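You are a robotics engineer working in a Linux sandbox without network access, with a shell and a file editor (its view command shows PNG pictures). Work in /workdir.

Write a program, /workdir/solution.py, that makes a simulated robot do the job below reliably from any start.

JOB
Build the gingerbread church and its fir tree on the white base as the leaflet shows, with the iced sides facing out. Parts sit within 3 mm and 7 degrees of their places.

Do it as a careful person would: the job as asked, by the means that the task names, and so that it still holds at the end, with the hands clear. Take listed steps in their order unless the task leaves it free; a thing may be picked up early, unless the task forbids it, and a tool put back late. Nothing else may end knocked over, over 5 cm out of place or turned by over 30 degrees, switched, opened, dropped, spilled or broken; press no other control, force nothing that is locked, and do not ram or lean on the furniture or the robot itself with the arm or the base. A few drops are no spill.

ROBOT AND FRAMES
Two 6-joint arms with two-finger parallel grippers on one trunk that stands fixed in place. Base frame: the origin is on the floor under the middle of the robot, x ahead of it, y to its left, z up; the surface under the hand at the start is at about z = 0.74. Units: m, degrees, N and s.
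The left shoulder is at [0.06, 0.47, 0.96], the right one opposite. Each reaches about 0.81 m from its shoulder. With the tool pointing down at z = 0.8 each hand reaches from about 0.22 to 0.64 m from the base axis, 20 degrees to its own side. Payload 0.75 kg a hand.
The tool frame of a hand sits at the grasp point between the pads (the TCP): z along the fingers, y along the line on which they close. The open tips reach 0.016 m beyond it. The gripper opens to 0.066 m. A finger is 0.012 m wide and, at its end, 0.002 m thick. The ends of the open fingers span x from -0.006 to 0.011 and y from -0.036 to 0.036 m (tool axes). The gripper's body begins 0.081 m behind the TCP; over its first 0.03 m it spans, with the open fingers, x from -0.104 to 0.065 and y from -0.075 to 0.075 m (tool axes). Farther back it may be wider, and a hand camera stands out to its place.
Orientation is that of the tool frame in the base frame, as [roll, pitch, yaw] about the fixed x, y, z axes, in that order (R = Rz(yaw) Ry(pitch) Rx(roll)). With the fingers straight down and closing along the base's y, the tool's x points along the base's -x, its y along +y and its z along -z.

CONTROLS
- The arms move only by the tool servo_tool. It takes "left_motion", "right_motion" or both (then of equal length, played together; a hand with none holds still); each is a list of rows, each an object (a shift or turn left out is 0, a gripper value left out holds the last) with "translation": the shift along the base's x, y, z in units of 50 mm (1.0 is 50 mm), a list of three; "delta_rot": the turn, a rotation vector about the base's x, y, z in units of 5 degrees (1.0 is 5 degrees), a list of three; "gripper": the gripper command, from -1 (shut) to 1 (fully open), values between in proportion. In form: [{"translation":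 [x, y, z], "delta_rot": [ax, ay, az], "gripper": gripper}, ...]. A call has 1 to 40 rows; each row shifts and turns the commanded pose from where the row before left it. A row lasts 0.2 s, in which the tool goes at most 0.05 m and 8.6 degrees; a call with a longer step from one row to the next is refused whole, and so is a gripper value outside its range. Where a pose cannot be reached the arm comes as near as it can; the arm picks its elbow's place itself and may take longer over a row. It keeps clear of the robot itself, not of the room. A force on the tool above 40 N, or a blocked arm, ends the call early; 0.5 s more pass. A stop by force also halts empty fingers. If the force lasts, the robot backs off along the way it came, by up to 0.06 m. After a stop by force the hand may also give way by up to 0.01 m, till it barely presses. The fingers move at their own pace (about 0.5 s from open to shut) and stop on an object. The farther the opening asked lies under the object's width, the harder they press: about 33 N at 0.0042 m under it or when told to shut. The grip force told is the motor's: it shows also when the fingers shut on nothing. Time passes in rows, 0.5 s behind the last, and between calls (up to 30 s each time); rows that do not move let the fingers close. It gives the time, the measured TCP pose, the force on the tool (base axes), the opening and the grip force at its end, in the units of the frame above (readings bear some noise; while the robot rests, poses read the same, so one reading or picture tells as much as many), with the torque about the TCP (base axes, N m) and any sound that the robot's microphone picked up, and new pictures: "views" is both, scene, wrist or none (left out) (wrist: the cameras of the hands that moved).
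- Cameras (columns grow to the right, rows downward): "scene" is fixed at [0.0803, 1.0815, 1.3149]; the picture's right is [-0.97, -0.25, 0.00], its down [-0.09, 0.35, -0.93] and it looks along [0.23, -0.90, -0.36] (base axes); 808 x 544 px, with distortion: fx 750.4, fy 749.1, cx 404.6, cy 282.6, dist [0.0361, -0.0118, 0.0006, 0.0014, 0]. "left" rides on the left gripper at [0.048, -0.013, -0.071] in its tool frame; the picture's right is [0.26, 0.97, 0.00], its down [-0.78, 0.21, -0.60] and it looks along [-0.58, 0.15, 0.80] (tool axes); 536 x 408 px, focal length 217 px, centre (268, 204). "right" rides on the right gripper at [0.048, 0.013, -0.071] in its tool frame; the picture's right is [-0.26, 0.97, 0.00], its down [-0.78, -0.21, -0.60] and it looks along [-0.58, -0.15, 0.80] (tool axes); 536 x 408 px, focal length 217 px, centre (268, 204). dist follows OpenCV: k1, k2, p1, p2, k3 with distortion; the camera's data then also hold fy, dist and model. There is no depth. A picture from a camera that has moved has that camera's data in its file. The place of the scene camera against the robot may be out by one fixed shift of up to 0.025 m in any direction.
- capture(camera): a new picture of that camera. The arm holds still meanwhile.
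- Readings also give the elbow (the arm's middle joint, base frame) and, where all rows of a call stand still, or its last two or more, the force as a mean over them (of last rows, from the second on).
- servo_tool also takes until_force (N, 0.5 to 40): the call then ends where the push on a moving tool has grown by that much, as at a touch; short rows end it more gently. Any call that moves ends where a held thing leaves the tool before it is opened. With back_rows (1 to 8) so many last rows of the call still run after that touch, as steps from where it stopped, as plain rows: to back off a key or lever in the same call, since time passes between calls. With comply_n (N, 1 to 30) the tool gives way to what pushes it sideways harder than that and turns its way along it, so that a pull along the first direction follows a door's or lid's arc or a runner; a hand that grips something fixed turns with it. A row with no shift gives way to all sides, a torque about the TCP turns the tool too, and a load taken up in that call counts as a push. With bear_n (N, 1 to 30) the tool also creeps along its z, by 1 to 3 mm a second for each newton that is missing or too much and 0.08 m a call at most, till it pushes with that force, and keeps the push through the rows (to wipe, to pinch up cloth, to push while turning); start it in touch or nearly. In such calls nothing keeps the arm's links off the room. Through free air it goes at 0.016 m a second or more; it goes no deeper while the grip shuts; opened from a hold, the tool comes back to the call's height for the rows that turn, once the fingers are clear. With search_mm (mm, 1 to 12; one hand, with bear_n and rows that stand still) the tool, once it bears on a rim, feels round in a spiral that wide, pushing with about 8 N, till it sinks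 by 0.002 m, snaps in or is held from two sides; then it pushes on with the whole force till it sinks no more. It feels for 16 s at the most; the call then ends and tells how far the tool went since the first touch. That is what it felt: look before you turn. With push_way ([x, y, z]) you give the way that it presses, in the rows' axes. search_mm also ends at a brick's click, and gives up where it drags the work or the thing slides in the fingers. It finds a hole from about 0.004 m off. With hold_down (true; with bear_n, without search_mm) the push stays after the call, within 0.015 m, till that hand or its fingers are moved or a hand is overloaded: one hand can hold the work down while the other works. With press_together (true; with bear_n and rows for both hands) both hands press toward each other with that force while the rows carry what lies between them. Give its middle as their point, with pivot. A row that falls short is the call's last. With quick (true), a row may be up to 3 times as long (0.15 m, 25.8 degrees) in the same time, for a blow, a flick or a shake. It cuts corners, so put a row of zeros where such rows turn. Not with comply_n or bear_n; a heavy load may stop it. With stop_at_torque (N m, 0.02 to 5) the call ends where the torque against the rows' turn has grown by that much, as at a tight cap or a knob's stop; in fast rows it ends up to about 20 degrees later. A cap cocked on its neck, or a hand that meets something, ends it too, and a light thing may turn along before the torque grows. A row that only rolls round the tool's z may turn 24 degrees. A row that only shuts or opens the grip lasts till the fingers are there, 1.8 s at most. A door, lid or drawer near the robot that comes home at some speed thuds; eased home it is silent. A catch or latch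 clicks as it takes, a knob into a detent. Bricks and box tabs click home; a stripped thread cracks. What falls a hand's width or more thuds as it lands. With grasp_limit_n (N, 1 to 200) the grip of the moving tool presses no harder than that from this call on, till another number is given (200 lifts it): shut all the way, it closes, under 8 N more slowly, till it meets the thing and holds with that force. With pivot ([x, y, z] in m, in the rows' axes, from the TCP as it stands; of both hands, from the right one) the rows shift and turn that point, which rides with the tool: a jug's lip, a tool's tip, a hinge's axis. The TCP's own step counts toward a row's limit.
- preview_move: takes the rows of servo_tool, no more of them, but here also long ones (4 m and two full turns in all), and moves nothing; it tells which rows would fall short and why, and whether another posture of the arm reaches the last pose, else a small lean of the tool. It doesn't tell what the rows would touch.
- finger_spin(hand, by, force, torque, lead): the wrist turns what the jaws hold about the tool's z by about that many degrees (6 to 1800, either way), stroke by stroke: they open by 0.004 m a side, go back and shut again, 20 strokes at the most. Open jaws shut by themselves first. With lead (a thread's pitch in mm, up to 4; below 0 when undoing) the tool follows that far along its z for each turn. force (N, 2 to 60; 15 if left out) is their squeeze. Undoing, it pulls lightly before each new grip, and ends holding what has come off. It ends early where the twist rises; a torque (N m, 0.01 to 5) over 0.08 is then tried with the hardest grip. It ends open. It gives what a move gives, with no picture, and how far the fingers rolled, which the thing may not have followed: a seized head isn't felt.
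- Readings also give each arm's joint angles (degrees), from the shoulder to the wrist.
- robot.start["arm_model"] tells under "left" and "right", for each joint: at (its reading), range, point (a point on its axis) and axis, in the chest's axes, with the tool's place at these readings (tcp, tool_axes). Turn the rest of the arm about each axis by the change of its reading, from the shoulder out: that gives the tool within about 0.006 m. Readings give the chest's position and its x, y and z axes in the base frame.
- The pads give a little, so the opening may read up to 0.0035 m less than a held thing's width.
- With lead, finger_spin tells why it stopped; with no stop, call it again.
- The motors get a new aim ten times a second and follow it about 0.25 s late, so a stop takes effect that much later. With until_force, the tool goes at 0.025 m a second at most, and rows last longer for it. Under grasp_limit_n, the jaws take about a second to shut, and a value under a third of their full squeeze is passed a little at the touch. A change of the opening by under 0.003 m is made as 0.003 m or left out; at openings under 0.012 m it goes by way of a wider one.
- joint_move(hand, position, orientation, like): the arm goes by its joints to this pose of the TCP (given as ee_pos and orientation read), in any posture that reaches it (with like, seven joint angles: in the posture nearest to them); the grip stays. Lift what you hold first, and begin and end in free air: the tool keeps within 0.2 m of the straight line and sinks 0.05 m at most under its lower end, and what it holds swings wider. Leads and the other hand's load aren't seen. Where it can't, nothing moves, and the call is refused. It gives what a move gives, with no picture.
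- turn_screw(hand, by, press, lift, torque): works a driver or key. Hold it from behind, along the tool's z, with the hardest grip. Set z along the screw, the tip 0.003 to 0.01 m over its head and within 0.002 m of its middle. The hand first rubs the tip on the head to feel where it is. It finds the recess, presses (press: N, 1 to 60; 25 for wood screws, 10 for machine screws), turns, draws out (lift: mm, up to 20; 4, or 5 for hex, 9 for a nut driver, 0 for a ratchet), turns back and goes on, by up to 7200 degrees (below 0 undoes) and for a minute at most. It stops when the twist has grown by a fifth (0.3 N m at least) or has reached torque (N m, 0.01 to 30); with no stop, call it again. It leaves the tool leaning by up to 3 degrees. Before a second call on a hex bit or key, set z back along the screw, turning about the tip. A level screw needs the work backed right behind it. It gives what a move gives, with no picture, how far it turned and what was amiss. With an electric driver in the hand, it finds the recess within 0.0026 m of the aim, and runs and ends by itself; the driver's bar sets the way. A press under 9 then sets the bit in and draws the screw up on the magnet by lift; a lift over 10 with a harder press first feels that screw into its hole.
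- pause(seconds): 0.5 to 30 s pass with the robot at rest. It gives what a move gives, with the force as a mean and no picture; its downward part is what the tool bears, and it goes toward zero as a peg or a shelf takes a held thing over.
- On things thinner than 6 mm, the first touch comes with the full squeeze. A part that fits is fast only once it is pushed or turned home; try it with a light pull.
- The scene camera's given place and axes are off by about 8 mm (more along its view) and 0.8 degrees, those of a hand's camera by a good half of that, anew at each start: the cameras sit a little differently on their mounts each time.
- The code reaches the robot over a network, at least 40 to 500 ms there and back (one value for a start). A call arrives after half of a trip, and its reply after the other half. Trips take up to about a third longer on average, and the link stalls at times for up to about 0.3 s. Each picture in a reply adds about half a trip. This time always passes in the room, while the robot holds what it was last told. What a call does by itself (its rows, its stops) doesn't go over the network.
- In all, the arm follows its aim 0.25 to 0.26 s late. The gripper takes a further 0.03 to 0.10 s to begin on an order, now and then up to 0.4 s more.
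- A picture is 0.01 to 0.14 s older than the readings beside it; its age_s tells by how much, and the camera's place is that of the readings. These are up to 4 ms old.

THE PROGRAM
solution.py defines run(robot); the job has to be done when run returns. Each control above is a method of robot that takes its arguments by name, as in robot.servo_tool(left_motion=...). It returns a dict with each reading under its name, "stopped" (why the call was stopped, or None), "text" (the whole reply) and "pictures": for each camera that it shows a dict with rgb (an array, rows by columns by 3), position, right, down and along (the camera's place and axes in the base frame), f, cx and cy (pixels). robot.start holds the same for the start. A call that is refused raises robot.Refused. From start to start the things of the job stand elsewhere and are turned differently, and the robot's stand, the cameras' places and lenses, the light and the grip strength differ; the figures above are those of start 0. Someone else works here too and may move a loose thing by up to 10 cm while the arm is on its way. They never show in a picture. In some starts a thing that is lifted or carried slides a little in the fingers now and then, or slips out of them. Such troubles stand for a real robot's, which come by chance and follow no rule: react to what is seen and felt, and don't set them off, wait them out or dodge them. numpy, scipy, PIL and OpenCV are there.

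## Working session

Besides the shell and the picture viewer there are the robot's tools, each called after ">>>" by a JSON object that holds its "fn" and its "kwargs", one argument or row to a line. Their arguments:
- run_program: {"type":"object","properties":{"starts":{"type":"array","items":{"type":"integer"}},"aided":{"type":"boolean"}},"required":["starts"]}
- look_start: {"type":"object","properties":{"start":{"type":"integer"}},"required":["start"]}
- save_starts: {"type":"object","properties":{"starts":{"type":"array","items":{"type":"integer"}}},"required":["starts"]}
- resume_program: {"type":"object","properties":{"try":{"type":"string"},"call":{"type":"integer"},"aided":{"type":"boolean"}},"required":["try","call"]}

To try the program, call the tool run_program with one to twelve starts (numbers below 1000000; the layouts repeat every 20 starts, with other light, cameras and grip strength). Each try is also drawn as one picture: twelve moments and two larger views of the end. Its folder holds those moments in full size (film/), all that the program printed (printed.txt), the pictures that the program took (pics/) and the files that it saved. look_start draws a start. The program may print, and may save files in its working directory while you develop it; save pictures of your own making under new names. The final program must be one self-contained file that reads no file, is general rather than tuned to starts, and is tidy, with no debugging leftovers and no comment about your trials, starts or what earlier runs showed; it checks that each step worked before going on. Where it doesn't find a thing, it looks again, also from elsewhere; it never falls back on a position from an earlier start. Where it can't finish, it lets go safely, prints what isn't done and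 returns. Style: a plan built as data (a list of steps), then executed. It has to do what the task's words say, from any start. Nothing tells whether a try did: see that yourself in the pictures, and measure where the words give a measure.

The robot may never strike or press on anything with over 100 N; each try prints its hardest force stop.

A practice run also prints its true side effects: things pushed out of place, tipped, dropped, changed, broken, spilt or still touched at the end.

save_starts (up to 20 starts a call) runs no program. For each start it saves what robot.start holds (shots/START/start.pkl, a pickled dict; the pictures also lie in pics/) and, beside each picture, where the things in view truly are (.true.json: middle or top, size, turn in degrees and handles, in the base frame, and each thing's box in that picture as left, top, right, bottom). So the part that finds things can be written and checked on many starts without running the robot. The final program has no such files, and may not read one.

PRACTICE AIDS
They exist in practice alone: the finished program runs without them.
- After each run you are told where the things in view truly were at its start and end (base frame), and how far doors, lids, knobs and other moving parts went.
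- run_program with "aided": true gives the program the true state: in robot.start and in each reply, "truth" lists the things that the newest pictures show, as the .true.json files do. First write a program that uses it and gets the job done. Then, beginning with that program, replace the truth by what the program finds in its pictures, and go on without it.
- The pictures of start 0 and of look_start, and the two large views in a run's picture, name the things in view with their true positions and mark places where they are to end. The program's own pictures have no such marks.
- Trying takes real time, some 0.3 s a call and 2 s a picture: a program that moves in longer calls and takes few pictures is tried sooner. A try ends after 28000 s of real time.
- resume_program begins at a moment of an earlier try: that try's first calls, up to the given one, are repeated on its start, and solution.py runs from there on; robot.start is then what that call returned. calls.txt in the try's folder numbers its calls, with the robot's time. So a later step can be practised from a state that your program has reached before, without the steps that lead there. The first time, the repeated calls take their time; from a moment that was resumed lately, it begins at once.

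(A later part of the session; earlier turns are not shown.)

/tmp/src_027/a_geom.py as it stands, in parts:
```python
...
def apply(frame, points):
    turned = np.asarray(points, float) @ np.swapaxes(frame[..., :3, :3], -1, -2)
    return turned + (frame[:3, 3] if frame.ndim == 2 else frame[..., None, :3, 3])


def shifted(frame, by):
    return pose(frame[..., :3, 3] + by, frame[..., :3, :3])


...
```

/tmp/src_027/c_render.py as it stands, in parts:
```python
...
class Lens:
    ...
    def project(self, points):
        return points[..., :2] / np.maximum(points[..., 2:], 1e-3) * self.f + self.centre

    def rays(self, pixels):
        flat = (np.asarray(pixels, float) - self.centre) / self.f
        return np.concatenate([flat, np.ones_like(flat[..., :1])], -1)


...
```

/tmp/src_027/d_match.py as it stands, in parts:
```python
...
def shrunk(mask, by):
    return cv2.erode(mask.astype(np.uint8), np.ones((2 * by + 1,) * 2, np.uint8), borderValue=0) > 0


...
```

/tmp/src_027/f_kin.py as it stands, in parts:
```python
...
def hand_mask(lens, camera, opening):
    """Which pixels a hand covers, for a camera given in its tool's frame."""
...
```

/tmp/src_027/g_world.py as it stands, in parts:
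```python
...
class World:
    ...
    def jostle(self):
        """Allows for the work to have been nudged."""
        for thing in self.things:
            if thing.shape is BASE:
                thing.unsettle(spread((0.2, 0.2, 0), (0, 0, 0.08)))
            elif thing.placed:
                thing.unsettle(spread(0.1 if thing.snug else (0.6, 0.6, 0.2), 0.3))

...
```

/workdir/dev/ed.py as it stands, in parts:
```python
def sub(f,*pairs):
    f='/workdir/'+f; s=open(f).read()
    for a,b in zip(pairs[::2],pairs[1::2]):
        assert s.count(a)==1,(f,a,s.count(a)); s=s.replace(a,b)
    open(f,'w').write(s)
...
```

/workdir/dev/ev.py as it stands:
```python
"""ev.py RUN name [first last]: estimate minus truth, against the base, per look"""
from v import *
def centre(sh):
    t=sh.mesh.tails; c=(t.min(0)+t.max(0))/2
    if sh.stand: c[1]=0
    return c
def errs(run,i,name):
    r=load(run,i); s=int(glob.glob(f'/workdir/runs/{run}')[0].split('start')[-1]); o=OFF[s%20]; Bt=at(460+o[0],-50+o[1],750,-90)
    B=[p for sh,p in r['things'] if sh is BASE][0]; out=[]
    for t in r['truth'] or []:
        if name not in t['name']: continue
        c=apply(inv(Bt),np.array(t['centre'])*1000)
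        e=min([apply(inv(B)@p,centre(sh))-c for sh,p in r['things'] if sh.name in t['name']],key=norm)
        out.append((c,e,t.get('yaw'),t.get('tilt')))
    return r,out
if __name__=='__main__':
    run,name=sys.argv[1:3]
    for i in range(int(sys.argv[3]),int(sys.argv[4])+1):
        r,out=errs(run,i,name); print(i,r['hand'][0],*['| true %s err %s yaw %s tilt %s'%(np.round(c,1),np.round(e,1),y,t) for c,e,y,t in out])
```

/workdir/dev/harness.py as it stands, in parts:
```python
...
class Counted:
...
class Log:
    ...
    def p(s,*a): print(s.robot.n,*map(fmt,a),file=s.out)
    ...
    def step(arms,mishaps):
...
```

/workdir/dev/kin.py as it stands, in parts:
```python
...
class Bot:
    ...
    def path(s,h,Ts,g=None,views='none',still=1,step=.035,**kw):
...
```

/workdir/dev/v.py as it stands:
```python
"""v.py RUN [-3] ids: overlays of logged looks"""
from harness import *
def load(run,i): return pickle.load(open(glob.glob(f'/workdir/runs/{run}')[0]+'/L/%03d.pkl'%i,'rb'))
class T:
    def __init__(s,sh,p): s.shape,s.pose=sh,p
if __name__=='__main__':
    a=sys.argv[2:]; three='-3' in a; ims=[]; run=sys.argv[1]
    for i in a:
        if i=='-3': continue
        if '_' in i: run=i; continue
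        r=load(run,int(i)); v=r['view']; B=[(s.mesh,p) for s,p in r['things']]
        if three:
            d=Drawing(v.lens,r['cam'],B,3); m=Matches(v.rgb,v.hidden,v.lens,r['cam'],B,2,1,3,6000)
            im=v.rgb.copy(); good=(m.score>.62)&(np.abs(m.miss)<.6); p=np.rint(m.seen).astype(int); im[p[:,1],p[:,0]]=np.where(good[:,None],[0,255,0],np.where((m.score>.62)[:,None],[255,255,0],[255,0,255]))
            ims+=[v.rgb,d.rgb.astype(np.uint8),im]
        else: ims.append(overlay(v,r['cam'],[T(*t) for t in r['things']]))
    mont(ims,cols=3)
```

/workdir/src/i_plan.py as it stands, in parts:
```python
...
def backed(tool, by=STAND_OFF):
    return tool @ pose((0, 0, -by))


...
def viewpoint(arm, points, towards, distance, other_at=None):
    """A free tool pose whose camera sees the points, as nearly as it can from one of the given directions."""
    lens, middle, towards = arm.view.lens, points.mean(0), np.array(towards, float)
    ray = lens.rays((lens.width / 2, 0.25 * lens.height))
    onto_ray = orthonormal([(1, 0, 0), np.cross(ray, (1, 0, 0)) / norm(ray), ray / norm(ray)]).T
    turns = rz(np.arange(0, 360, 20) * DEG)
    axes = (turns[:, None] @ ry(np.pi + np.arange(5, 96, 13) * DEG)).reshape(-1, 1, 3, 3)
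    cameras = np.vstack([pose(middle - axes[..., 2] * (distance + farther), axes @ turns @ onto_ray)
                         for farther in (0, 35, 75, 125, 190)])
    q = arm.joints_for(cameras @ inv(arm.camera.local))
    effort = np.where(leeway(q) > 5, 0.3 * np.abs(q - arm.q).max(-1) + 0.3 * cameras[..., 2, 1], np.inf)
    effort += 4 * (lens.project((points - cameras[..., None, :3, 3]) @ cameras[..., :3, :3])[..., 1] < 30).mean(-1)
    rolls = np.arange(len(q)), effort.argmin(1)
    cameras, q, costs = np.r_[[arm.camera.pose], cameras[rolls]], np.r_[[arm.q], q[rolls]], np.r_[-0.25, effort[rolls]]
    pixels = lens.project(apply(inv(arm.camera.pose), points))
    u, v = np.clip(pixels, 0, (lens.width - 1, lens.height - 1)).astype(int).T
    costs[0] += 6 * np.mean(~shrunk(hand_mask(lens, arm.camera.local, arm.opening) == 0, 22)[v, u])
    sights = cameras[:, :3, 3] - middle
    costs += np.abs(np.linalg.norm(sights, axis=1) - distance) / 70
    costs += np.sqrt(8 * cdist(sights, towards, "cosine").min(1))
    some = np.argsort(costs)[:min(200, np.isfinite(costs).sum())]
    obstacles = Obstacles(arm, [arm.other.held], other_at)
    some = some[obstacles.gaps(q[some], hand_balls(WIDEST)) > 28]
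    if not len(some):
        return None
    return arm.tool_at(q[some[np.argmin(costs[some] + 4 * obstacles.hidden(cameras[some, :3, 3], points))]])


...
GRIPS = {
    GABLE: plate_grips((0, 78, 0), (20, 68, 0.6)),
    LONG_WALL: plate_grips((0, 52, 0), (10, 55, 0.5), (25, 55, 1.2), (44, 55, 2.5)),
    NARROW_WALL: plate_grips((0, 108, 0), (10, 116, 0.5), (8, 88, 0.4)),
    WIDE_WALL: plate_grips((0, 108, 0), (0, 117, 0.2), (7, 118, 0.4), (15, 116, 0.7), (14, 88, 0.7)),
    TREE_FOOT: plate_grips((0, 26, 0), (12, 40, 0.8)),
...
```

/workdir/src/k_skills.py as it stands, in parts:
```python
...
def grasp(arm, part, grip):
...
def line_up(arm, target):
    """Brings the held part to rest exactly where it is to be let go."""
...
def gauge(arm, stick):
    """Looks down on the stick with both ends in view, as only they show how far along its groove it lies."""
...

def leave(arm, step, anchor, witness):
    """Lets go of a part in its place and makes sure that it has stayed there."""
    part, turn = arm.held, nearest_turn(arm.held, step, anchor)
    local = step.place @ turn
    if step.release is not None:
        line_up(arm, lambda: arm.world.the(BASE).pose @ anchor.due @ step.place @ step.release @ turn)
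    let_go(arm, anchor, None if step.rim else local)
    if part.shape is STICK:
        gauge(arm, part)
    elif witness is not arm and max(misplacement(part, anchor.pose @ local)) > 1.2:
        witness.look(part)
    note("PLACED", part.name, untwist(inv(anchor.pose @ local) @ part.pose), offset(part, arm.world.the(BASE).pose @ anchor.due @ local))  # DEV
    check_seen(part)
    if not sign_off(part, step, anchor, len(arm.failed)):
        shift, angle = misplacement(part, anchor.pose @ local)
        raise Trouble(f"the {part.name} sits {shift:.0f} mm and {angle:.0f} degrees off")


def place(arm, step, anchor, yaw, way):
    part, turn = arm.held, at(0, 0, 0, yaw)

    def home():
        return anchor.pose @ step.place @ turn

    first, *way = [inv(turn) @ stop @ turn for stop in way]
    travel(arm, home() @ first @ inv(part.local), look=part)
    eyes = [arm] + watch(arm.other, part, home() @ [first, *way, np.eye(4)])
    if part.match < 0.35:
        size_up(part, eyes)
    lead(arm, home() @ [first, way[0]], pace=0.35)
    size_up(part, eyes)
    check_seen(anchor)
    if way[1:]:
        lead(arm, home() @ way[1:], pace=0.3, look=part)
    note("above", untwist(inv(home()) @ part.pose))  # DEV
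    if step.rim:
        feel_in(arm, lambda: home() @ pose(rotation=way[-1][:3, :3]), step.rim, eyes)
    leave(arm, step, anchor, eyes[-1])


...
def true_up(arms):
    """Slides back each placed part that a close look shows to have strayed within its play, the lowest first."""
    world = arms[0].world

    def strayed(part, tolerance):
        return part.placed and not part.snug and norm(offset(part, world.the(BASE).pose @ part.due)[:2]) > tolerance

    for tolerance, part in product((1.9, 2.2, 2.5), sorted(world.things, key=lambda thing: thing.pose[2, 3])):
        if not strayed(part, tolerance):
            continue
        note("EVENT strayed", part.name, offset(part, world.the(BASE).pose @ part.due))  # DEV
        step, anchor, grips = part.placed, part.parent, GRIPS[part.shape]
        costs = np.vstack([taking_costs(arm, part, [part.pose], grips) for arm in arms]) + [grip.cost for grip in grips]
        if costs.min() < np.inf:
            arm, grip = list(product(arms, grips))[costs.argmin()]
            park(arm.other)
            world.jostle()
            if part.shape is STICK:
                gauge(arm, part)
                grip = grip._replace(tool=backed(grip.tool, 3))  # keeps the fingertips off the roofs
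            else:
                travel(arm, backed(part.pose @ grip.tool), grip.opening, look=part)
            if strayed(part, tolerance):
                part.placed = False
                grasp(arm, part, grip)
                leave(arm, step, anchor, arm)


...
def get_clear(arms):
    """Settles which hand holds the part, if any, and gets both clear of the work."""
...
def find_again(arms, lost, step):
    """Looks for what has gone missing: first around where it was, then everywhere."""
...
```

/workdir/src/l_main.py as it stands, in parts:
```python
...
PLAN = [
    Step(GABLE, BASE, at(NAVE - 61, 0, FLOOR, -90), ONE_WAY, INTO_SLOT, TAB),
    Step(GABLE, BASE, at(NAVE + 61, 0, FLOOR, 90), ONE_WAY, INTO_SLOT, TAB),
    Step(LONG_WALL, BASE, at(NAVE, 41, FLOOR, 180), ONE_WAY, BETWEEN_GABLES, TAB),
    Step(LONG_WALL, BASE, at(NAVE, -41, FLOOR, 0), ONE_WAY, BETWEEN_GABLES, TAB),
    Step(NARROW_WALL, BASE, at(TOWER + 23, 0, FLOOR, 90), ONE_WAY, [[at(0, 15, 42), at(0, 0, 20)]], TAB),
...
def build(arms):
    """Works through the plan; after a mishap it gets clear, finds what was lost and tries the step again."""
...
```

```bash
cd /workdir && cat src/j_find.py
```

```text
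from i_plan import *  # DEV

# ---------------------------------------------------------------- finding the things
# Pictures are laid over each other as a map of what is unexplained; each patch is then tried for what it is.

SURE, PLENTY = 0.55, 400  # a thing counts as found by this share of its edge points, or by this surplus of them
CELL = 2.5
GROUND = np.dstack(np.meshgrid(np.arange(150, 800, CELL), np.arange(-800, 800, CELL)))
LEVEL, ASKEW = spread((6, 6, 0.2), (0.2, 0.2, 10)), spread(6, 10)  # doubts about a pose, in the room's axes

Shot = namedtuple("Shot", "arm q view")
Guess = namedtuple("Guess", "thing place stand doubt")
Sighting = namedtuple("Sighting", "merit share guess camera lead", defaults=[0])  # lead: in merit, over any rival


def camera_of(shot):
    return shot.arm.tool_at(shot.q) @ shot.arm.camera.local


def novelty(shot, known):
    """For each pixel: -1 where it shows the mat or the base, 0 for a hand or a known thing, and 1 elsewhere."""
    view, cast = shot.view, np.zeros(2)
    hues = hue(cv2.GaussianBlur(view.rgb.astype(np.float32), (5, 5), 0))

    def shows(colour):
        return np.linalg.norm(hues - cast - hue(np.array(colour)), axis=2) < 0.18

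    for _ in range(3):
        cast = np.median(np.vstack([cast, hues[shows(TEAL) & ~view.hidden] - hue(np.array(TEAL))]), 0)
    owner = Drawing(view.lens, camera_of(shot), bodies(known), 1).owner
    on_base = np.isin(owner, [k for k, thing in enumerate(known) if thing.shape is BASE])
    return np.where(shows(TEAL) | shows(WHITE) & on_base, -1, (owner <= 0) | on_base) * ~view.hidden


def cover_map(shots, known):
    """The novelty of the ground as seen from above, a little over the mat."""
    votes = np.zeros(GROUND.shape, np.float32)
    points = np.dstack([GROUND, np.full(GROUND.shape[:2], known[0].pose[2, 3] + TAB)])
    for shot in shots:
        near, image = apply(inv(camera_of(shot)), points), novelty(shot, known).astype(np.float32)
        pixels = shot.view.lens.project(near).astype(np.float32)
        laid = cv2.remap(np.dstack([image, abs(image)]), pixels, None, cv2.INTER_LINEAR)
        votes += laid * (300 / np.linalg.norm(near, axis=2, keepdims=True)) ** 4
    return votes[..., 0] / (votes[..., 1] + 0.02)


def footprint(shape, place, origin, size):
    """The cells of a map with this origin and size that the lower part of a shape covers."""
    cells = np.zeros(size, np.uint8)
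    corners = apply(place, shape.boxes[:, :1] + shape.boxes[:, 1:] * list(product((-1, 1), repeat=3)))
    for box in corners[corners[..., 2].min(1) < corners[..., 2].min() + 20]:
        cv2.fillConvexPoly(cells, cv2.convexHull(np.rint((box[:, :2] - origin) / CELL).astype(np.int32)), 1)
    return cells


def likeness(cover, shape):
    """For each cell, how well the shape's footprint fits there (up to 2), and at which yaw."""
    half, yaws, scores = int(norm(shape.size) / 2 / CELL) + 10, np.arange(0, 180, 6), []
    for yaw in yaws:
        inside = np.max([footprint(own, at(0, 0, 0, yaw), -half * CELL, (2 * half + 1,) * 2)
                         for own in (shape, shape.stand) if own], 0)
        around = cv2.dilate(inside, np.ones((9, 9), np.uint8)) - inside
        kernel = inside / inside.sum() - around / around.sum()
        scores.append(cv2.filter2D(cover, -1, kernel, borderType=cv2.BORDER_CONSTANT))
    return np.max(scores, 0), yaws[np.argmax(scores, 0)]


def set_out(guess, scale=1.0):
    """Enters a thing, with its stand, as found on the mat."""
    thing, world = guess.thing, guess.thing.world
    lowest, mat = thing, world.things[0]
    thing.put(mat, guess.place, spread(0.05, 0.05))
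    if guess.stand:
        if thing.stand:
            world.things.remove(thing.stand)
        local = inv(mat.pose) @ guess.place @ at(0, 0, -thing.shape.raised)
        lowest = thing.stand = world.add(guess.stand, mat, local, spread(0.05, 0.05))
        thing.put(lowest, guess.place, spread((0.4, 0.3, 0.1), (0.7, 0.1, 0.5)))
    lowest.unsettle(guess.doubt * scale, lowest.level())
    world.things.append(thing)
    world.missing.remove(thing)


def clashes(shape, place, things):
    """Whether a shape at this place would lie largely inside one of the things."""
    points = box_balls(shape, place)[:, :3]
    outside = (np.abs(apply(inv(thing.pose), points)[:, None] - thing.shape.boxes[:, 0]) - thing.shape.boxes[:, 1]
               for thing in things if thing.shape in GRIPS)
    return any(np.mean(own.max(2).min(1) < 0) > 0.4 for own in outside)


def sighting(guess, shots, known, play):
    """Tries a guess on the pictures that would show most of it, with this play in the cameras' poses."""
    trial, shape = World(), guess.thing.shape
    for thing in known:
        if thing.shape in (MAT, BASE) or norm(gap(thing.pose, guess.place)[:2]) < 140:
            trial.add(thing.shape, None, thing.pose, spread(0.2, 0.02))
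    count = len(trial.things)
    trial.missing.append(Thing(trial, shape, None, guess.place, spread(1, 1)))
    set_out(guess._replace(thing=trial.missing[0]))

    def shown(shot):
        owner = Drawing(shot.view.lens.scaled(0.25), camera_of(shot), bodies(trial.things), 1).owner
        return (owner >= count) & (cv2.resize(shot.view.hidden.astype(np.uint8), owner.shape[::-1]) == 0)

    found, due, coloured, camera = 0.0, 40.0, 0.0, None
    for shot in sorted(shots, key=lambda shot: -shown(shot).sum())[:3]:
        if shown(shot).sum() > 20:
            camera = Frame(trial, None, camera_of(shot), play)
            view = shot.view.cropped(4 * np.argwhere(shown(shot)), 48)
            trial.fit(view, camera, WIDE if shape is not BASE else WIDER[:2] + WIDER)
            found += sum(thing.match * thing.edges for thing in trial.things[count:])
            due += sum(thing.edges for thing in trial.things[count:])
            coloured += trial.things[-1].area * (trial.things[-1].alike - 0.5)
    place = trial.things[count].pose @ at(0, 0, shape.raised if guess.stand else 0)
    if shape is STICK:
        place = place @ pose(rotation=rx(-np.arctan2(place[2, 1], place[2, 2])))
    found *= coloured > 0 and not clashes(shape, place, guess.thing.world.things)
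    return Sighting(found - 0.35 * due, found / due, guess._replace(place=place), camera and camera.pose)


def traces(thing, shot):
    """A picture's palette for a lost thing, and the lines of sight (spot on the mat, slant) that show its colour."""
    palette, (mat, *others) = Palette(shot.view, camera_of(shot), thing, 90), thing.world.things
    rays = palette.lens.rays(np.indices(palette.new.shape[::-1]).T) @ palette.camera[:3, :3].T
    rays /= np.minimum(rays[..., 2:], -0.01)
    spots = palette.camera[:3, 3] + rays * (mat.pose[2, 3] - palette.camera[2, 3])
    known = np.array([other.pose[:3, 3] for other in others])
    palette.new &= ((spots > known.min(0) - 100) & (spots < known.max(0) + (30, 100, 100))).all(2)
    return palette, np.dstack([spots, rays])[shrunk(palette.new & palette.plain, 1)]


def tumbled(thing, shots):
    """Yields poses, at any slant, that lay a lost thing over unexplained patches of its colours; the best first."""
    chance, middle, floor = np.random.default_rng(0), thing.shape.middle, thing.world.things[0].pose[2, 3]
    corners = box_balls(thing.shape, pose(-middle))[::3, :3]
    palettes, lines = zip(*sorted((traces(thing, shot) for shot in shots), key=lambda clue: -len(clue[1]))[:5])
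    if not len(lines[0]):
        return
    spots, rays = np.split(chance.choice(np.vstack(lines), 6000), 2, 1)
    turns = Rotation.from_quat(chance.normal(size=(6000, 4))).as_matrix()
    turns[::2] = rz(chance.uniform(0, 2 * np.pi, 3000)) @ chance.choice(lies(thing.shape), 3000)[:, :3, :3]
    heights = chance.exponential(12, 6000) - (turns[:, 2] @ corners.T).min(1)
    broods = pose(spots + rays * heights[:, None], turns)[:, None]
    for size in np.geomspace(1, 0.08, 12):
        places = np.vstack(broods)
        scores = sum(palette.worth(places @ pose(-middle)) for palette in palettes)
        scores = np.where(apply(places, corners)[..., 2].min(1) > floor - 4, scores, -1).reshape(len(broods), -1)
        places = broods[np.arange(len(broods)), scores.argmax(1)][np.argsort(-scores.max(1))[:int(20 + 80 * size)]]
        steps = size * spread(12, 20) * chance.normal(size=(36, 6)) * (chance.random((36, 6)) < 0.6)
        broods = places[:, None] @ [*twist(steps), *pose(rotation=[np.eye(3), rx(np.pi), ry(np.pi), rz(np.pi)])]
    while len(places):
        yield places[0] @ pose(-middle)
        apart = np.linalg.norm(places[:, :3, 2:] - places[0, :3, 2:], axis=1)
        places = places[(apart > (0.3, 12)).any(1)]


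def rivals(one, other):
    """Whether two guesses differ by more than a turn that leaves the thing looking the same."""
    shape, along = one.thing.shape, one.place[:3, 0] @ other.place[:3, 0]
    return other.thing.shape is not shape or (along if shape.sided else abs(along)) < 0.7


def best_sighting(guesses, *evidence):
    """The best of the guesses, after trying it also turned about and, if it has strayed, turned over."""
    options = [sighting(guess, *evidence) for guess in guesses]
    guess = max(options, key=lambda option: option.merit).guess
    middle, turns = guess.thing.shape.middle, [rz(np.pi)] + [rx(np.pi), ry(np.pi)] * (guess.doubt is ASKEW)
    places = guess.place @ pose(middle, turns) @ pose(-middle)
    options += [sighting(guess._replace(place=place), *evidence) for place in places]
    best = max(options, key=lambda option: option.merit)
    second = max([0] + [option.merit for option in options if rivals(best.guess, option.guess)])
    note("seen", guess.thing.name, guess.place[:3, 3], guess.place[2, :3], int(best.merit), best.share, int(second))  # DEV
    return best._replace(lead=best.merit - second)


def sightings(sought, shots, play):
    """Yields what best explains each place worth a look, the likeliest first; sought may shrink meanwhile."""
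    world = sought[0].world
    known = [thing for thing in world.things if thing not in sought]
    for thing in [thing for thing in sought if thing.haunts]:
        guesses = [Guess(thing, place, None, LEVEL) for place in thing.haunts]
        guesses += [Guess(thing, place, None, ASKEW) for place in islice(tumbled(thing, shots), 3)]
        yield best_sighting(guesses, shots, known, play)
    cover, settled = cover_map(shots, known), np.zeros(GROUND.shape[:2], np.uint8)
    maps = {shape: likeness(cover, shape) for shape in {thing.shape for thing in sought}}
    while sought:
        for thing in set(world.things) - set(known) - set(sought):
            settled |= footprint(thing.shape, thing.pose, GROUND[0, 0], cover.shape)
        wanted = {thing.shape: thing for thing in sought}
        best = np.max([maps[shape][0] for shape in wanted], 0) * (1 - settled)
        if best.max() < 0.55:
            return
        patch = np.linalg.norm(GROUND - GROUND.reshape(-1, 2)[best.argmax()], axis=2) < 20
        settled, guesses = settled | patch, []
        for shape, thing in wanted.items():
            scores, yaws = (layer[patch] for layer in maps[shape])
            place = known[0].pose @ at(*GROUND[patch][scores.argmax()], shape.raised, yaws[scores.argmax()])
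            turns = (0, 90) if shape is LID else (0, 180) if shape.sided else (0,)
            if scores.max() > 0.75 * best.max():
                guesses += [Guess(thing, place @ at(0, 0, 0, turn), shape.stand, LEVEL) for turn in turns]
        yield best_sighting(guesses, shots, known, play)


def glance(arm, spot, toward, distance):
    """Takes a picture of a spot on the mat from a given side, if the arm can."""
    tool = viewpoint(arm, apply(arm.world.things[0].pose, [(*spot, 20)]), [toward], distance, [parking(arm.other)])
    if tool is None:
        return []
    travel(arm, tool, WIDEST, look=True)
    return [Shot(arm, arm.q, arm.view)]


def sight_base(arm, base):
    """Looks for the base with one hand's camera; its known shape tells how far that arm is out."""
    world, side = arm.world, SIDE[arm.hand]
    for spot in (None, (450, 0), (400, 120 * side), (520, 60 * side), (400, 350 * side), (300, 0), (450, -150 * side)):
        unfitted = world.state()
        shots = glance(arm, spot, (-0.3, 0.3 * side, 1), 330) if spot else [Shot(arm, arm.q, arm.view)]
        world.restore(unfitted)
        for seen in islice(sightings([base], shots, spread(10, 4)), 3 * len(shots)):
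            if seen.share > 0.7:
                if base in world.missing:
                    set_out(seen.guess._replace(doubt=spread((60, 60, 0.1), (0, 0, 15))))
                for doubt in (spread(15, 3), spread(4, 1)):
                    world.pin(base, arm.camera, *[inv(seen.camera) @ seen.guess.place] * 2, doubt)
                arm.study()
                return shots
    raise Trouble(f"the {arm.hand} hand's camera does not find the base")


def stations(shots, known):
    """Spots spread evenly over the mat as far as these pictures show it."""
    bare = cv2.erode((cover_map(shots, known) < -0.3).astype(np.uint8), np.ones((7, 7), np.uint8))
    low, high = np.percentile(GROUND[bare > 0], (0.5, 99.5), axis=0)
    xs, ys = (np.linspace(a, b, 2 * int((b - a) / 230) + 3)[1::2] for a, b in zip(low, high))
    return [(x, y) for k, y in enumerate(ys) for x in xs[::(-1) ** k]]


def search(arms, spots):
    """Looks at these spots, from one side after another, until nothing is missing."""
    world, shots = arms[0].world, []
    for x, y, distance, lead in ((-0.45, 0.1, 240, 140), (0.1, 0.6, 220, 100), (-0.9, -0.3, 220, 0)):
        if not (world.missing and spots):
            break
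        for spot in spots:
            arm = max(arms, key=lambda arm: SIDE[arm.hand] * spot[1])
            shots += glance(arm, spot, (x, y * SIDE[arm.hand], 1), distance)
        for seen in islice(sightings(world.missing, shots, spread(3, 0.6)), 8 * len(shots)):
            if (seen.share > SURE or seen.merit > PLENTY) and seen.lead >= lead:
                set_out(seen.guess, 0.35)
        for arm, q, view in shots[-len(spots):]:
            now, arm.q = arm.q, q
            world.explain(view, arm)
            arm.q = now
    return shots


def take_stock(arms, shapes):
    """Finds the base and one part for each of the shapes."""
    world = arms[0].world
    mat = world.add(MAT, None, at(0, 0, 748), spread((0.01, 0.01, 4), 0.02))
    world.missing += [Thing(world, shape, mat, np.eye(4), spread(1, 1)) for shape in (BASE, *shapes)]
    base, shots = world.missing[0], []
    for arm in arms:
        seat = seat_of_camera(arm.hand, arm.view.lens, arm.view.rgb, arm.opening)
        arm.camera.put(arm, arm.pose @ seat, spread(1, 0.4))
        arm.look()
    for arm in arms:
        shots += sight_base(arm, base)
    base.placed = True
    for arm in arms[::-1]:
        shots += glance(arm, base.pose[:2, 3] + (-50, 280 * SIDE[arm.hand]), (-0.3, 0, 1), 330)
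    for _ in range(2):
        world.spots = stations(shots, world.things)
        shots += search(arms, world.spots)
```

```bash
cd /workdir && cat dev/harness.py dev/stub.py dev/ed.py
```

```text
from common import *
from l_main import *
import l_main,a_geom,e_shapes,h_arm,traceback,copyreg,glob
SHAPES=[s for s in vars(e_shapes).values() if isinstance(s,Shape)]; SHAPES+=[s.stand for s in SHAPES if s.stand]
def shape_no(k): return SHAPES[k]
copyreg.pickle(Shape,lambda s:(shape_no,(SHAPES.index(s),)))
def fmt(x):
    if isinstance(x,Transfer):
        g=lambda g:g and '%s t%.0f'%(np.round(apply(g.tool,PAD)),np.arccos(np.clip(-g.tool[2,2],-1,1))/DEG)
        return '%.1f %s %s %s'%(x.cost,x.part.name,x.arm.hand,g(x.grip))+('' if x.meeting is None else ' -> %s %s at %s'%(x.taker.hand,g(x.second),np.round(x.meeting[:3,3])))
    if isinstance(x,np.ndarray): return e6(x) if x.shape==(6,) else str(np.round(x,1))
    if isinstance(x,tuple): return ' '.join(map(fmt,x))
    return '%.2f'%x if isinstance(x,float) else str(x)
class Counted:
    def __init__(s,robot): s.r,s.n,s.start,s.last,s.Refused=robot,0,robot.start,robot.start,getattr(robot,'Refused',KeyError)
    def __getattr__(s,k):
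        f=getattr(s.r,k)
        def g(**kw): s.n+=1; s.last=f(**kw); return s.last
        return g
class Log:
    def __init__(s,robot):
        s.robot,s.k,s.out,s.t0=robot,0,open('out.txt','w',buffering=1),time.time(); HOOK[0]=s.p; HOOK[1]=s.m; s.mv=open('moves.pkl','wb',buffering=0); os.makedirs('L',exist_ok=True)
        study=Arm.study
        def logged(a,*x): study(a,*x); s.shot(a,*x)
        Arm.study=logged
    def p(s,*a): print(s.robot.n,*map(fmt,a),file=s.out)
    def m(s,a,n,pace,touching): pickle.dump((s.robot.n,a.hand,n,pace,touching,a.wanted,a.q,a.aim,a.lead,0,a.force,a.reply['time']),s.mv)
    def shot(s,a,near=None):
        w=a.world; near=near or a.held or min([t for t in w.things if t.shape in GRIPS] or w.things,key=lambda t:norm(apply(t.pose,t.shape.boxes[-1,0])-apply(a.pose,(0,0,30))))
        pickle.dump(dict(hand=a.hand,view=a.view,cam=a.camera.pose,things=[(t.shape,t.pose) for t in w.things],q=a.q,opening=a.opening,truth=a.reply.get('truth'),focus=w.things.index(near) if near in w.things else 0,n=s.robot.n),open('L/%03d.pkl'%s.k,'wb'))
        s.p('#%d'%s.k,a.hand[0],'t%.0f/%.0f'%(a.reply['time'],time.time()-s.t0),near.name,near.edges,near.match,int(near.area),float(near.alike),'|',*w.said); s.k+=1
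    def save(s,arms,i):
        for a in arms: a.robot=None
        pickle.dump((arms,i,s.robot.n),open('state%02d.pkl'%i,'wb'))
        for a in arms: a.robot=s.robot
def dropper(log,R):
    move=Arm.move; S=dict(armed=False)
    def patched(a,path=(),opening=None,look=None,pace=1.0,**k):
        if S['armed'] and a.held and len(path) and pace==1.0:
            S['armed']=False; stops=between([a.wanted,*path],20); n=int(R.uniform(.1,.65)*len(stops))+1
            rows=a.rows(stops[:n],1.0)[:38]; g=2*(a.grip.width-a.grip.bite)/WIDEST-1; rows[max(0,len(rows)-4)]['gripper']=min(1,g+.3)
            a.read(a.robot.servo_tool(**{a.hand+'_motion':rows+[{},{'gripper':g}]})); a.wanted=a.q; part,a.held=a.held,None
            log.p('EVENT drop',part.name,part.pose[:3,3]); raise Lost(part,'was dropped')
        return move(a,path,opening,look,pace,**k)
    Arm.move=patched
    return S
def skewer(log,R):
    import k_skills
    line=k_skills.line_up; done=[]
    def patched(arm,target):
        p=arm.held
        if p.shape in done: return line(arm,target)
        done.append(p.shape); a=R.uniform(0,6.28) if p.shape not in (ROOF,STICK) else R.choice([1,-1])*np.pi/2
        d=np.array([np.cos(a),np.sin(a),0])*(3.5 if p.shape in (ROOF,STICK) else 2.8); log.p('EVENT skew',p.name,d)
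        return line(arm,lambda:shifted(target(),d))
    k_skills.line_up=patched
def go(robot,resume=None,last=16,drops=(),skip=(),skew=False):
    robot=Counted(robot); log=Log(robot)
    if skew: skewer(log,np.random.default_rng(int(robot.start['left_ee_pos'][0]*1e4)))
    D=dropper(log,np.random.default_rng(int(robot.start['left_ee_pos'][0]*1e4))); gone=[]
    l_main.unfinished=lambda w:[s for s in unfinished(w) if not any(s is g for g in gone)]
    def step(arms,mishaps):
        w=arms[0].world; i=[s is (l_main.unfinished(w) or PLAN[-1:])[0] for s in PLAN].index(True)
        if not mishaps: log.save(arms,i); log.p('STEP',i,PLAN[i].shape.name)
        if drops:
            w.spots=[]
            if not mishaps: D['armed']=i in drops
            if len(mishaps)>=4 or i in skip or sum('nowhere' in str(m) for m in mishaps):
                log.p('EVENT skip',i); get_clear(arms)
                for a in arms:
                    if a.held:
                        with suppress(Trouble): put_away(a)
                    if a.held: p=a.held; a.held=None; a.move(opening=60,rest=2); w.things.remove(p)
                w.missing.clear(); mishaps.clear(); gone.append(PLAN[i])
                if not l_main.unfinished(w): raise SystemExit
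                return step(arms,mishaps)
        if i>=last or (last==0 and w.missing): raise SystemExit
    HOOK[2]=step
    try:
        if resume:
            arms,first,robot.n=pickle.load(open(resume,'rb')); it=iter(arms)
            for a in arms: a.robot=robot
            l_main.World=lambda:arms[0].world; l_main.Arm=lambda *a:next(it); l_main.take_stock=lambda *a:0
        l_main.run(robot)
    except SystemExit: pass
    except Exception: traceback.print_exc(file=log.out)
import sys; sys.path.insert(0,'/workdir/dev')
from harness import go
def run(robot): go(robot)
def sub(f,*pairs):
    f='/workdir/'+f; s=open(f).read()
    for a,b in zip(pairs[::2],pairs[1::2]):
        assert s.count(a)==1,(f,a,s.count(a)); s=s.replace(a,b)
    open(f,'w').write(s)
def cut(f,a,b,new):
    f='/workdir/'+f; s=open(f).read(); assert s.count(a)==1,(f,a,s.count(a)); i=s.index(a); j=len(s) if b is None else s.index(b,i+1)
    open(f,'w').write(s[:i]+new+s[j:])
```

```bash
cd /workdir && grep -E "^[0-9]" runs/030_start53/out.txt | grep -E "shut|PLACED|TROUBLE|after" | cut -c1-170 | head -60; sed -n 1,194p src/e_shapes.py | grep -n -i -A8 "stick" | head -60
```

```text
259 shut 1.75 8.40 17.50
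271 EVENT after [ 57.8  -0.1 116.5] [[0.475, -0.158, 0.85], [0.545, -0.158, 0.85], [0.51, -0.158, 0.867]]
271 PLACED peppermint stick [-0.24 -0.14 -0.28 | -0.15 -0.04 -0.22] [-0.1  0.2 -0.3]
275 shut 1.75 9.90 6.30
286 EVENT after [ 67.7   0.2 116.5] [[0.476, -0.156, 0.85], [0.546, -0.156, 0.85], [0.511, -0.168, 0.867]]
286 PLACED peppermint stick [9.73 0.19 -0.34 | -0.07 -0.01 -0.00] [ 0.2 -9.7 -0.4]
286 TROUBLE the peppermint stick sits 10 mm and 0 degrees off
289 shut 1.75 10.30 6.80
298 EVENT after [ 57.7  -0.4 116.4] [[0.475, -0.155, 0.85], [0.546, -0.155, 0.852], [0.51, -0.158, 0.867]]
298 PLACED peppermint stick [-0.29 -0.36 -0.41 | -0.11 0.14 0.01] [-0.4  0.3 -0.4]
302 shut 1.75 9.10 3.70
312 EVENT after [ 62.8   0.  116.8] [[0.476, -0.154, 0.85], [0.546, -0.155, 0.85], [0.51, -0.157, 0.867]]
312 PLACED peppermint stick [4.82 0.05 -0.02 | -0.07 0.18 -0.04] [ 0.  -4.8 -0. ]
316 shut 1.75 9.50 4.30
329 EVENT after [ 62.5  -0.7 116.6] [[0.475, -0.154, 0.85], [0.545, -0.156, 0.85], [0.51, -0.163, 0.867]]
329 PLACED peppermint stick [4.45 -0.69 -0.22 | -0.12 -0.11 0.08] [-0.7 -4.5 -0.2]
334 shut 1.75 9.10 4.20
339 TROUBLE the peppermint stick does not line up with its place
340 TROUBLE the peppermint stick slipped out of the fingers
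162:STICK = Shape(
163:    "peppermint stick",
164-    moved(lathed([(5, -65), (5, 65)], WHITE), pose(rotation=ry(np.pi / 2))),
165-    [((0, 0, 0), (65, 4.5, 4.5))],
166-    Shape("cradle", [face for x in (-45, 45) for face in slab(rectangle(10, 30, x), 0, 12.7, WOOD, (125, 115, 80))],
167-          [((x, 0, 6.5), (5, 15, 6.5)) for x in (-45, 45)]), raised=13.0)
168-LID = Shape(
169-    "tower lid",
170-    slab(rectangle(57.5, 63.5), 7, 15, BROWN, None, [rectangle(SLOT, 21.1)], 7, (105, 60, 38))
171-    + piping(rectangle(55.4, 61.4), 15, 0.5) + slab(rectangle(36, 42), 0, 7, BROWN),
```

```bash
cd /workdir && python dev/ev.py 031_start53 roof 5 11; python dev/ev.py 030_start53 roof 5 14;  python dev/v.py 031_start53 -3 6 9
```

```text
5 r | true [ 59. -35. 100.] err [-0.6  0.2  0.4] yaw -90.0 tilt 35 | true [ 58.  35. 100.] err [-0.3 -0.2  0.4] yaw -90.0 tilt 35
6 r | true [ 59. -35. 100.] err [-0.5  0.2  0.5] yaw -90.0 tilt 35 | true [ 58.  35. 100.] err [-0.2 -0.2  0.5] yaw -90.0 tilt 35
7 r | true [ 59. -35. 100.] err [-0.5  0.2  0.5] yaw -90.0 tilt 35 | true [ 58.  35. 100.] err [-0.2 -0.2  0.6] yaw -90.0 tilt 35
8 r | true [ 59. -35. 100.] err [-0.4  0.2  0.5] yaw -90.0 tilt 35 | true [ 58.  35. 100.] err [-0.1 -0.2  0.6] yaw -90.0 tilt 35
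9 r | true [ 59. -35. 100.] err [-0.4  0.2  0.4] yaw -90.0 tilt 35 | true [ 58.  35. 100.] err [-0.1 -0.2  0.5] yaw -90.0 tilt 35
10 r | true [ 58. -35. 100.] err [0.4 0.1 0.4] yaw -90.0 tilt 35 | true [ 57.  35. 100.] err [ 0.6 -0.3  0.5] yaw -90.0 tilt 35
11 r | true [ 58. -35. 100.] err [0.4 0.1 0.3] yaw -90.0 tilt 35 | true [ 57.  35. 100.] err [ 0.5 -0.3  0.4] yaw -90.0 tilt 35
5 r | true [ 59. -35. 100.] err [-0.4  0.1  0.4] yaw -90.0 tilt 35 | true [ 58.  35. 100.] err [ 0.  -0.3  0.5] yaw -90.0 tilt 35
6 r | true [ 58. -35. 100.] err [0.4 0.1 0.4] yaw -90.0 tilt 35 | true [ 58.  35. 100.] err [-0.3 -0.2  0.5] yaw -90.0 tilt 35
7 r | true [ 58. -35. 100.] err [0.4 0.2 0.4] yaw -90.0 tilt 35 | true [ 58.  35. 100.] err [-0.3 -0.2  0.5] yaw -90.0 tilt 35
8 r | true [ 58. -35. 100.] err [0.4 0.2 0.4] yaw -90.0 tilt 35 | true [ 58.  35. 100.] err [-0.3 -0.2  0.5] yaw -90.0 tilt 35
9 r | true [ 58. -35. 100.] err [0.5 0.2 0.4] yaw -90.0 tilt 35 | true [ 58.  35. 100.] err [-0.2 -0.2  0.4] yaw -90.0 tilt 35
10 r | true [ 58. -35. 100.] err [0.5 0.2 0.4] yaw -90.0 tilt 35 | true [ 58.  35. 100.] err [-0.2 -0.2  0.5] yaw -90.0 tilt 35
11 r | true [ 57. -34. 100.] err [ 0.3 -0.5  0.4] yaw -90.0 tilt 35 | true [ 56.  36. 100.] err [ 0.7 -0.9  0.3] yaw -90.0 tilt 35
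12 r | true [ 57. -34. 100.] err [ 0.6 -0.4  0.4] yaw -90.0 tilt 35 | true [ 57.  36. 100.] err [-0.2 -0.9  0.5] yaw -90.0 tilt 35
13 r | true [ 56. -34. 100.] err [ 0.4 -0.3  0.6] yaw -90.0 tilt 35 | true [ 56.  36. 100.] err [ 0.1 -0.8  0.5] yaw -90.0 tilt 35
14 r | true [ 56. -34. 100.] err [ 0.3 -0.4  0.5] yaw -90.0 tilt 35 | true [ 56.  36. 100.] err [ 0.  -0.8  0.5] yaw -90.0 tilt 35
```

View /tmp/m.png

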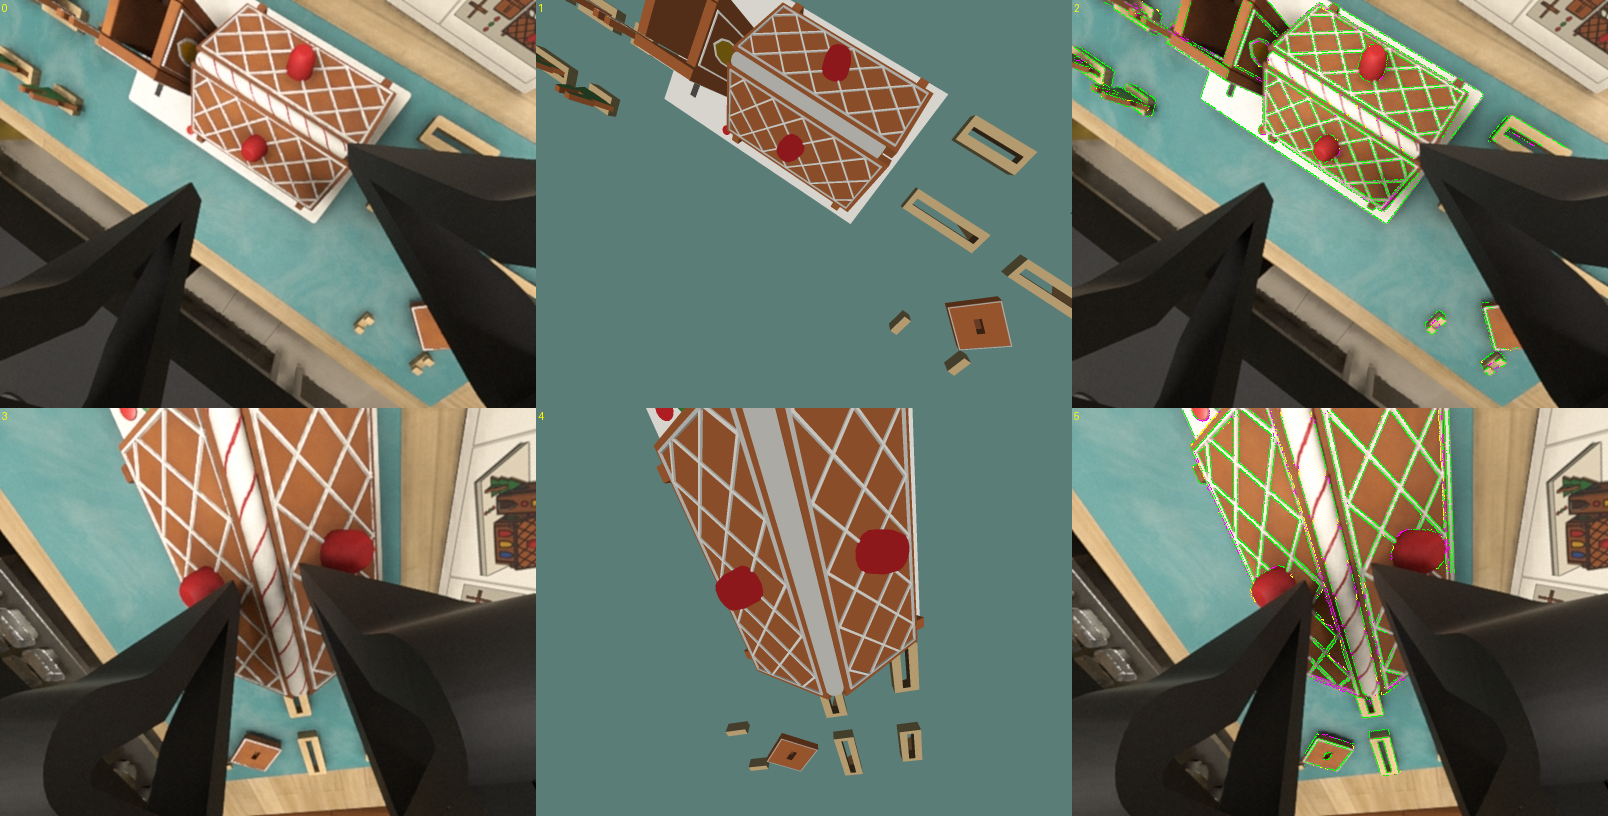

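```bash
cd /workdir && grep -n -A4 "def shrunk" src/*.py && cat > /tmp/e.py <<'EOF'
import sys; sys.path.insert(0,'/workdir/dev')
from ed import *
sub('src/i_plan.py',
'''    ray = lens.rays((lens.width / 2, 0.25 * lens.height))
''','''    free = shrunk(hand_mask(lens, arm.camera.local, WIDEST) == 0, 22)

    def cut_off(eyes):
        pixels = lens.project((points - eyes[..., None, :3, 3]) @ eyes[..., :3, :3])
        u, v = np.moveaxis(np.clip(pixels, 0, (lens.width - 1, lens.height - 1)).astype(int), -1, 0)
        return 1 - free[v, u].mean(-1)

    ray = lens.rays((lens.width / 2, 0.25 * lens.height))
''',
'''    effort += 4 * (lens.project((points - cameras[..., None, :3, 3]) @ cameras[..., :3, :3])[..., 1] < 30).mean(-1)
''','''    effort += 3 * cut_off(cameras)
''',
'''    pixels = lens.project(apply(inv(arm.camera.pose), points))
    u, v = np.clip(pixels, 0, (lens.width - 1, lens.height - 1)).astype(int).T
    costs[0] += 6 * np.mean(~shrunk(hand_mask(lens, arm.camera.local, arm.opening) == 0, 22)[v, u])
''','''    costs[0] += 6 * cut_off(arm.camera.pose)
''')
sub('src/k_skills.py',
'''def leave(arm, step, anchor, witness):''','''def leave(arm, step, anchor, release, witness):''',
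'''    if step.release is not None:
        line_up(arm, lambda: arm.world.the(BASE).pose @ anchor.due @ step.place @ step.release @ turn)
''','''    if release is not None:
        line_up(arm, lambda: arm.world.the(BASE).pose @ anchor.due @ step.place @ release @ turn)
''',
'''    leave(arm, step, anchor, eyes[-1])''','''    leave(arm, step, anchor, step.release, eyes[-1])''',
'''        step, anchor, grips = part.placed, part.parent, GRIPS[part.shape]
''','''        step, release, anchor, grips = part.placed, part.placed.release, part.parent, GRIPS[part.shape]
''',
'''            if part.shape is STICK:
                gauge(arm, part)
                grip = grip._replace(tool=backed(grip.tool, 3))  # keeps the fingertips off the roofs
''','''            if part.shape is STICK:  # it is slid without lifting, by fingertips that stay off the roofs
                gauge(arm, part)
                grip, release = grip._replace(tool=backed(grip.tool, 2)), at(0, 0, 1)
''',
'''                leave(arm, step, anchor, arm)''','''                leave(arm, step, anchor, release, arm)''')
EOF
python /tmp/e.py; cat > solution.py <<'EOF'
import sys; sys.path.insert(0,'/workdir/dev')
from harness import *
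import k_skills
def run(robot):
    robot=Counted(robot); log=Log(robot)
    arms,first,robot.n=pickle.load(open('/workdir/runs/029_start53/state10.pkl','rb'))
    for a in arms: a.robot=robot
    w=arms[0].world; line=k_skills.line_up; D=[0]
    k_skills.line_up=lambda arm,t:line(arm,lambda:shifted(t(),np.array([0,D[0],0])))
    g=k_skills.gauge
    def gg(arm,s):
        g(arm,s); log.p('EVENT after',s.local[:3,3],[t['centre'] for t in arm.reply['truth'] if 'stick' in t['name'] or 'roof' in t['name']])
    k_skills.gauge=gg
    l_main.take_stock=lambda *a:0; del l_main.PLAN[11:]; l_main.look_over=lambda a:0
    try:
        l_main.build(arms); a=arms[1]; grip=a.grip._replace(tool=backed(a.grip.tool,2))
        for d in (4,-5,7):
            s=w.the(STICK); D[0]=d; s.placed=False; w.jostle(); log.p('EVENT disturb',d)
            try: grasp(a,s,grip); leave(a,PLAN[10],w.the(BASE),at(0,0,1),a)
            except Trouble as t: log.p('TROUBLE',t); get_clear(arms); find_again(arms,getattr(t,'thing',None),PLAN[10])
            D[0]=0; s.placed=False
            l_main.build(arms)
    except Exception: traceback.print_exc(file=log.out)
EOF
```

```text
src/d_match.py:78:def shrunk(mask, by):
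src/d_match.py-79-    return cv2.erode(mask.astype(np.uint8), np.ones((2 * by + 1,) * 2, np.uint8), borderValue=0) > 0
src/d_match.py-80-
src/d_match.py-81-
src/d_match.py-82-class Matches:
```

>>> {"fn": "resume_program", "kwargs": {
  "try": "029_start53",
  "call": 256,
  "aided": true
}}

```text
start 53: the program ran to its end; ended at 683 s after 0 calls; force stops 0; side effects: none; picture: runs/032_start53/film.png
truly, at the start (base frame, m): gingerbread gable wall middle [0.58, -0.32, 0.802], turned -90.0 degrees; gingerbread gable wall middle [0.58, -0.465, 0.802], turned -90.0 degrees; gingerbread long wall middle [0.49, -0.335, 0.785], turned -90.0 degrees; gingerbread long wall middle [0.49, -0.475, 0.785], turned -90.0 degrees; gingerbread narrow tower wall middle [0.58, 0.29, 0.813], turned -90.0 degrees; gingerbread narrow tower wall middle [0.58, 0.205, 0.813], turned -90.0 degrees; gingerbread wide tower wall middle [0.58, 0.115, 0.813], turned -90.0 degrees; gingerbread wide tower wall middle [0.475, 0.275, 0.813], turned -90.0 degrees; gingerbread spire foot middle [0.475, 0.12, 0.779], turned -90.0 degrees; gingerbread spire top middle [0.475, 0.195, 0.804], turned -90.0 degrees; gingerbread fir tree foot middle [0.365, 0.16, 0.777], turned -90.0 degrees; gingerbread fir tree top middle [0.365, 0.26, 0.787], turned -90.0 degrees; gingerbread roof middle [0.35, -0.2, 0.762], turned -90.0 degrees; gingerbread roof middle [0.35, -0.01, 0.762], turned -90.0 degrees; peppermint stick middle [0.345, -0.43, 0.763], turned -90.0 degrees; gingerbread tower lid middle [0.408, -0.449, 0.757], turned 142.0 degrees
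truly, at the end (base frame, m): gingerbread gable wall middle [0.51, -0.219, 0.808], turned 0.0 degrees; gingerbread gable wall middle [0.51, -0.097, 0.808], turned 180.0 degrees; gingerbread long wall middle [0.469, -0.158, 0.791], turned -90.0 degrees; gingerbread narrow tower wall middle [0.511, -0.073, 0.819], turned 1.0 degrees; gingerbread narrow tower wall middle [0.51, -0.027, 0.819], turned -180.0 degrees; gingerbread wide tower wall middle [0.484, -0.05, 0.819], turned -90.0 degrees; gingerbread wide tower wall middle [0.536, -0.05, 0.819], turned 90.0 degrees; gingerbread spire foot middle [0.475, 0.12, 0.779], turned -90.0 degrees; gingerbread spire top middle [0.475, 0.195, 0.804], turned -90.0 degrees; gingerbread fir tree foot middle [0.365, 0.16, 0.777], turned -90.0 degrees; gingerbread fir tree top middle [0.365, 0.26, 0.787], turned -90.0 degrees; gingerbread roof middle [0.475, -0.159, 0.85], turned -90.0 degrees; gingerbread roof middle [0.545, -0.158, 0.85], turned -90.0 degrees; peppermint stick middle [0.345, -0.43, 0.763], turned -90.0 degrees; gingerbread tower lid middle [0.408, -0.449, 0.757], turned 142.0 degrees; slotted church base middle [0.51, -0.1, 0.759], turned -90.0 degrees
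```

```bash
cd /workdir && tail -20 runs/032_start53/out.txt; cat runs/032_start53/printed.txt; grep -n "HOOK" src/a_geom.py
```

```text
Traceback (most recent call last):
  File "solution.py", line 16, in run
    l_main.build(arms); a=arms[1]; grip=a.grip._replace(tool=backed(a.grip.tool,2))
    ~~~~~~~~~~~~^^^^^^
  File "/workdir/src/l_main.py", line 50, in build
    carry_out(step, arms)
    ~~~~~~~~~^^^^^^^^^^^^
  File "/workdir/src/k_skills.py", line 289, in carry_out
    if not any(arm.held for arm in arms) and sign_off(parts[0], step, anchor, 0):
                                                      ~~~~~^^^
IndexError: list index out of range
19:HOOK = [lambda *a: None] * 3  # DEV
20:note = lambda *a: HOOK[0](*a)  # DEV
```

```bash
cd /workdir && cat > /tmp/e.py <<'EOF'
import sys; sys.path.insert(0,'/workdir/dev')
from ed import *
sub('dev/harness.py',
'''def go(robot,''','''def load_state(path,robot):
    arms,first,robot.n=pickle.load(open(path,'rb'))
    for a in arms: a.robot=robot
    for t in arms[0].world.things:
        if isinstance(t.placed,Step): t.placed=next(s for s in PLAN if s.shape is t.shape and np.allclose(s.place,t.placed.place,atol=1))
    return arms
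def go(robot,''',
'''            arms,first,robot.n=pickle.load(open(resume,'rb')); it=iter(arms)
            for a in arms: a.robot=robot
''','''            arms=load_state(resume,robot); it=iter(arms)
''')
sub('solution.py','''    arms,first,robot.n=pickle.load(open('/workdir/runs/029_start53/state10.pkl','rb'))
    for a in arms: a.robot=robot
''','''    arms=load_state('/workdir/runs/029_start53/state10.pkl',robot)
''')
EOF
python /tmp/e.py
```

```text
(no output)
```

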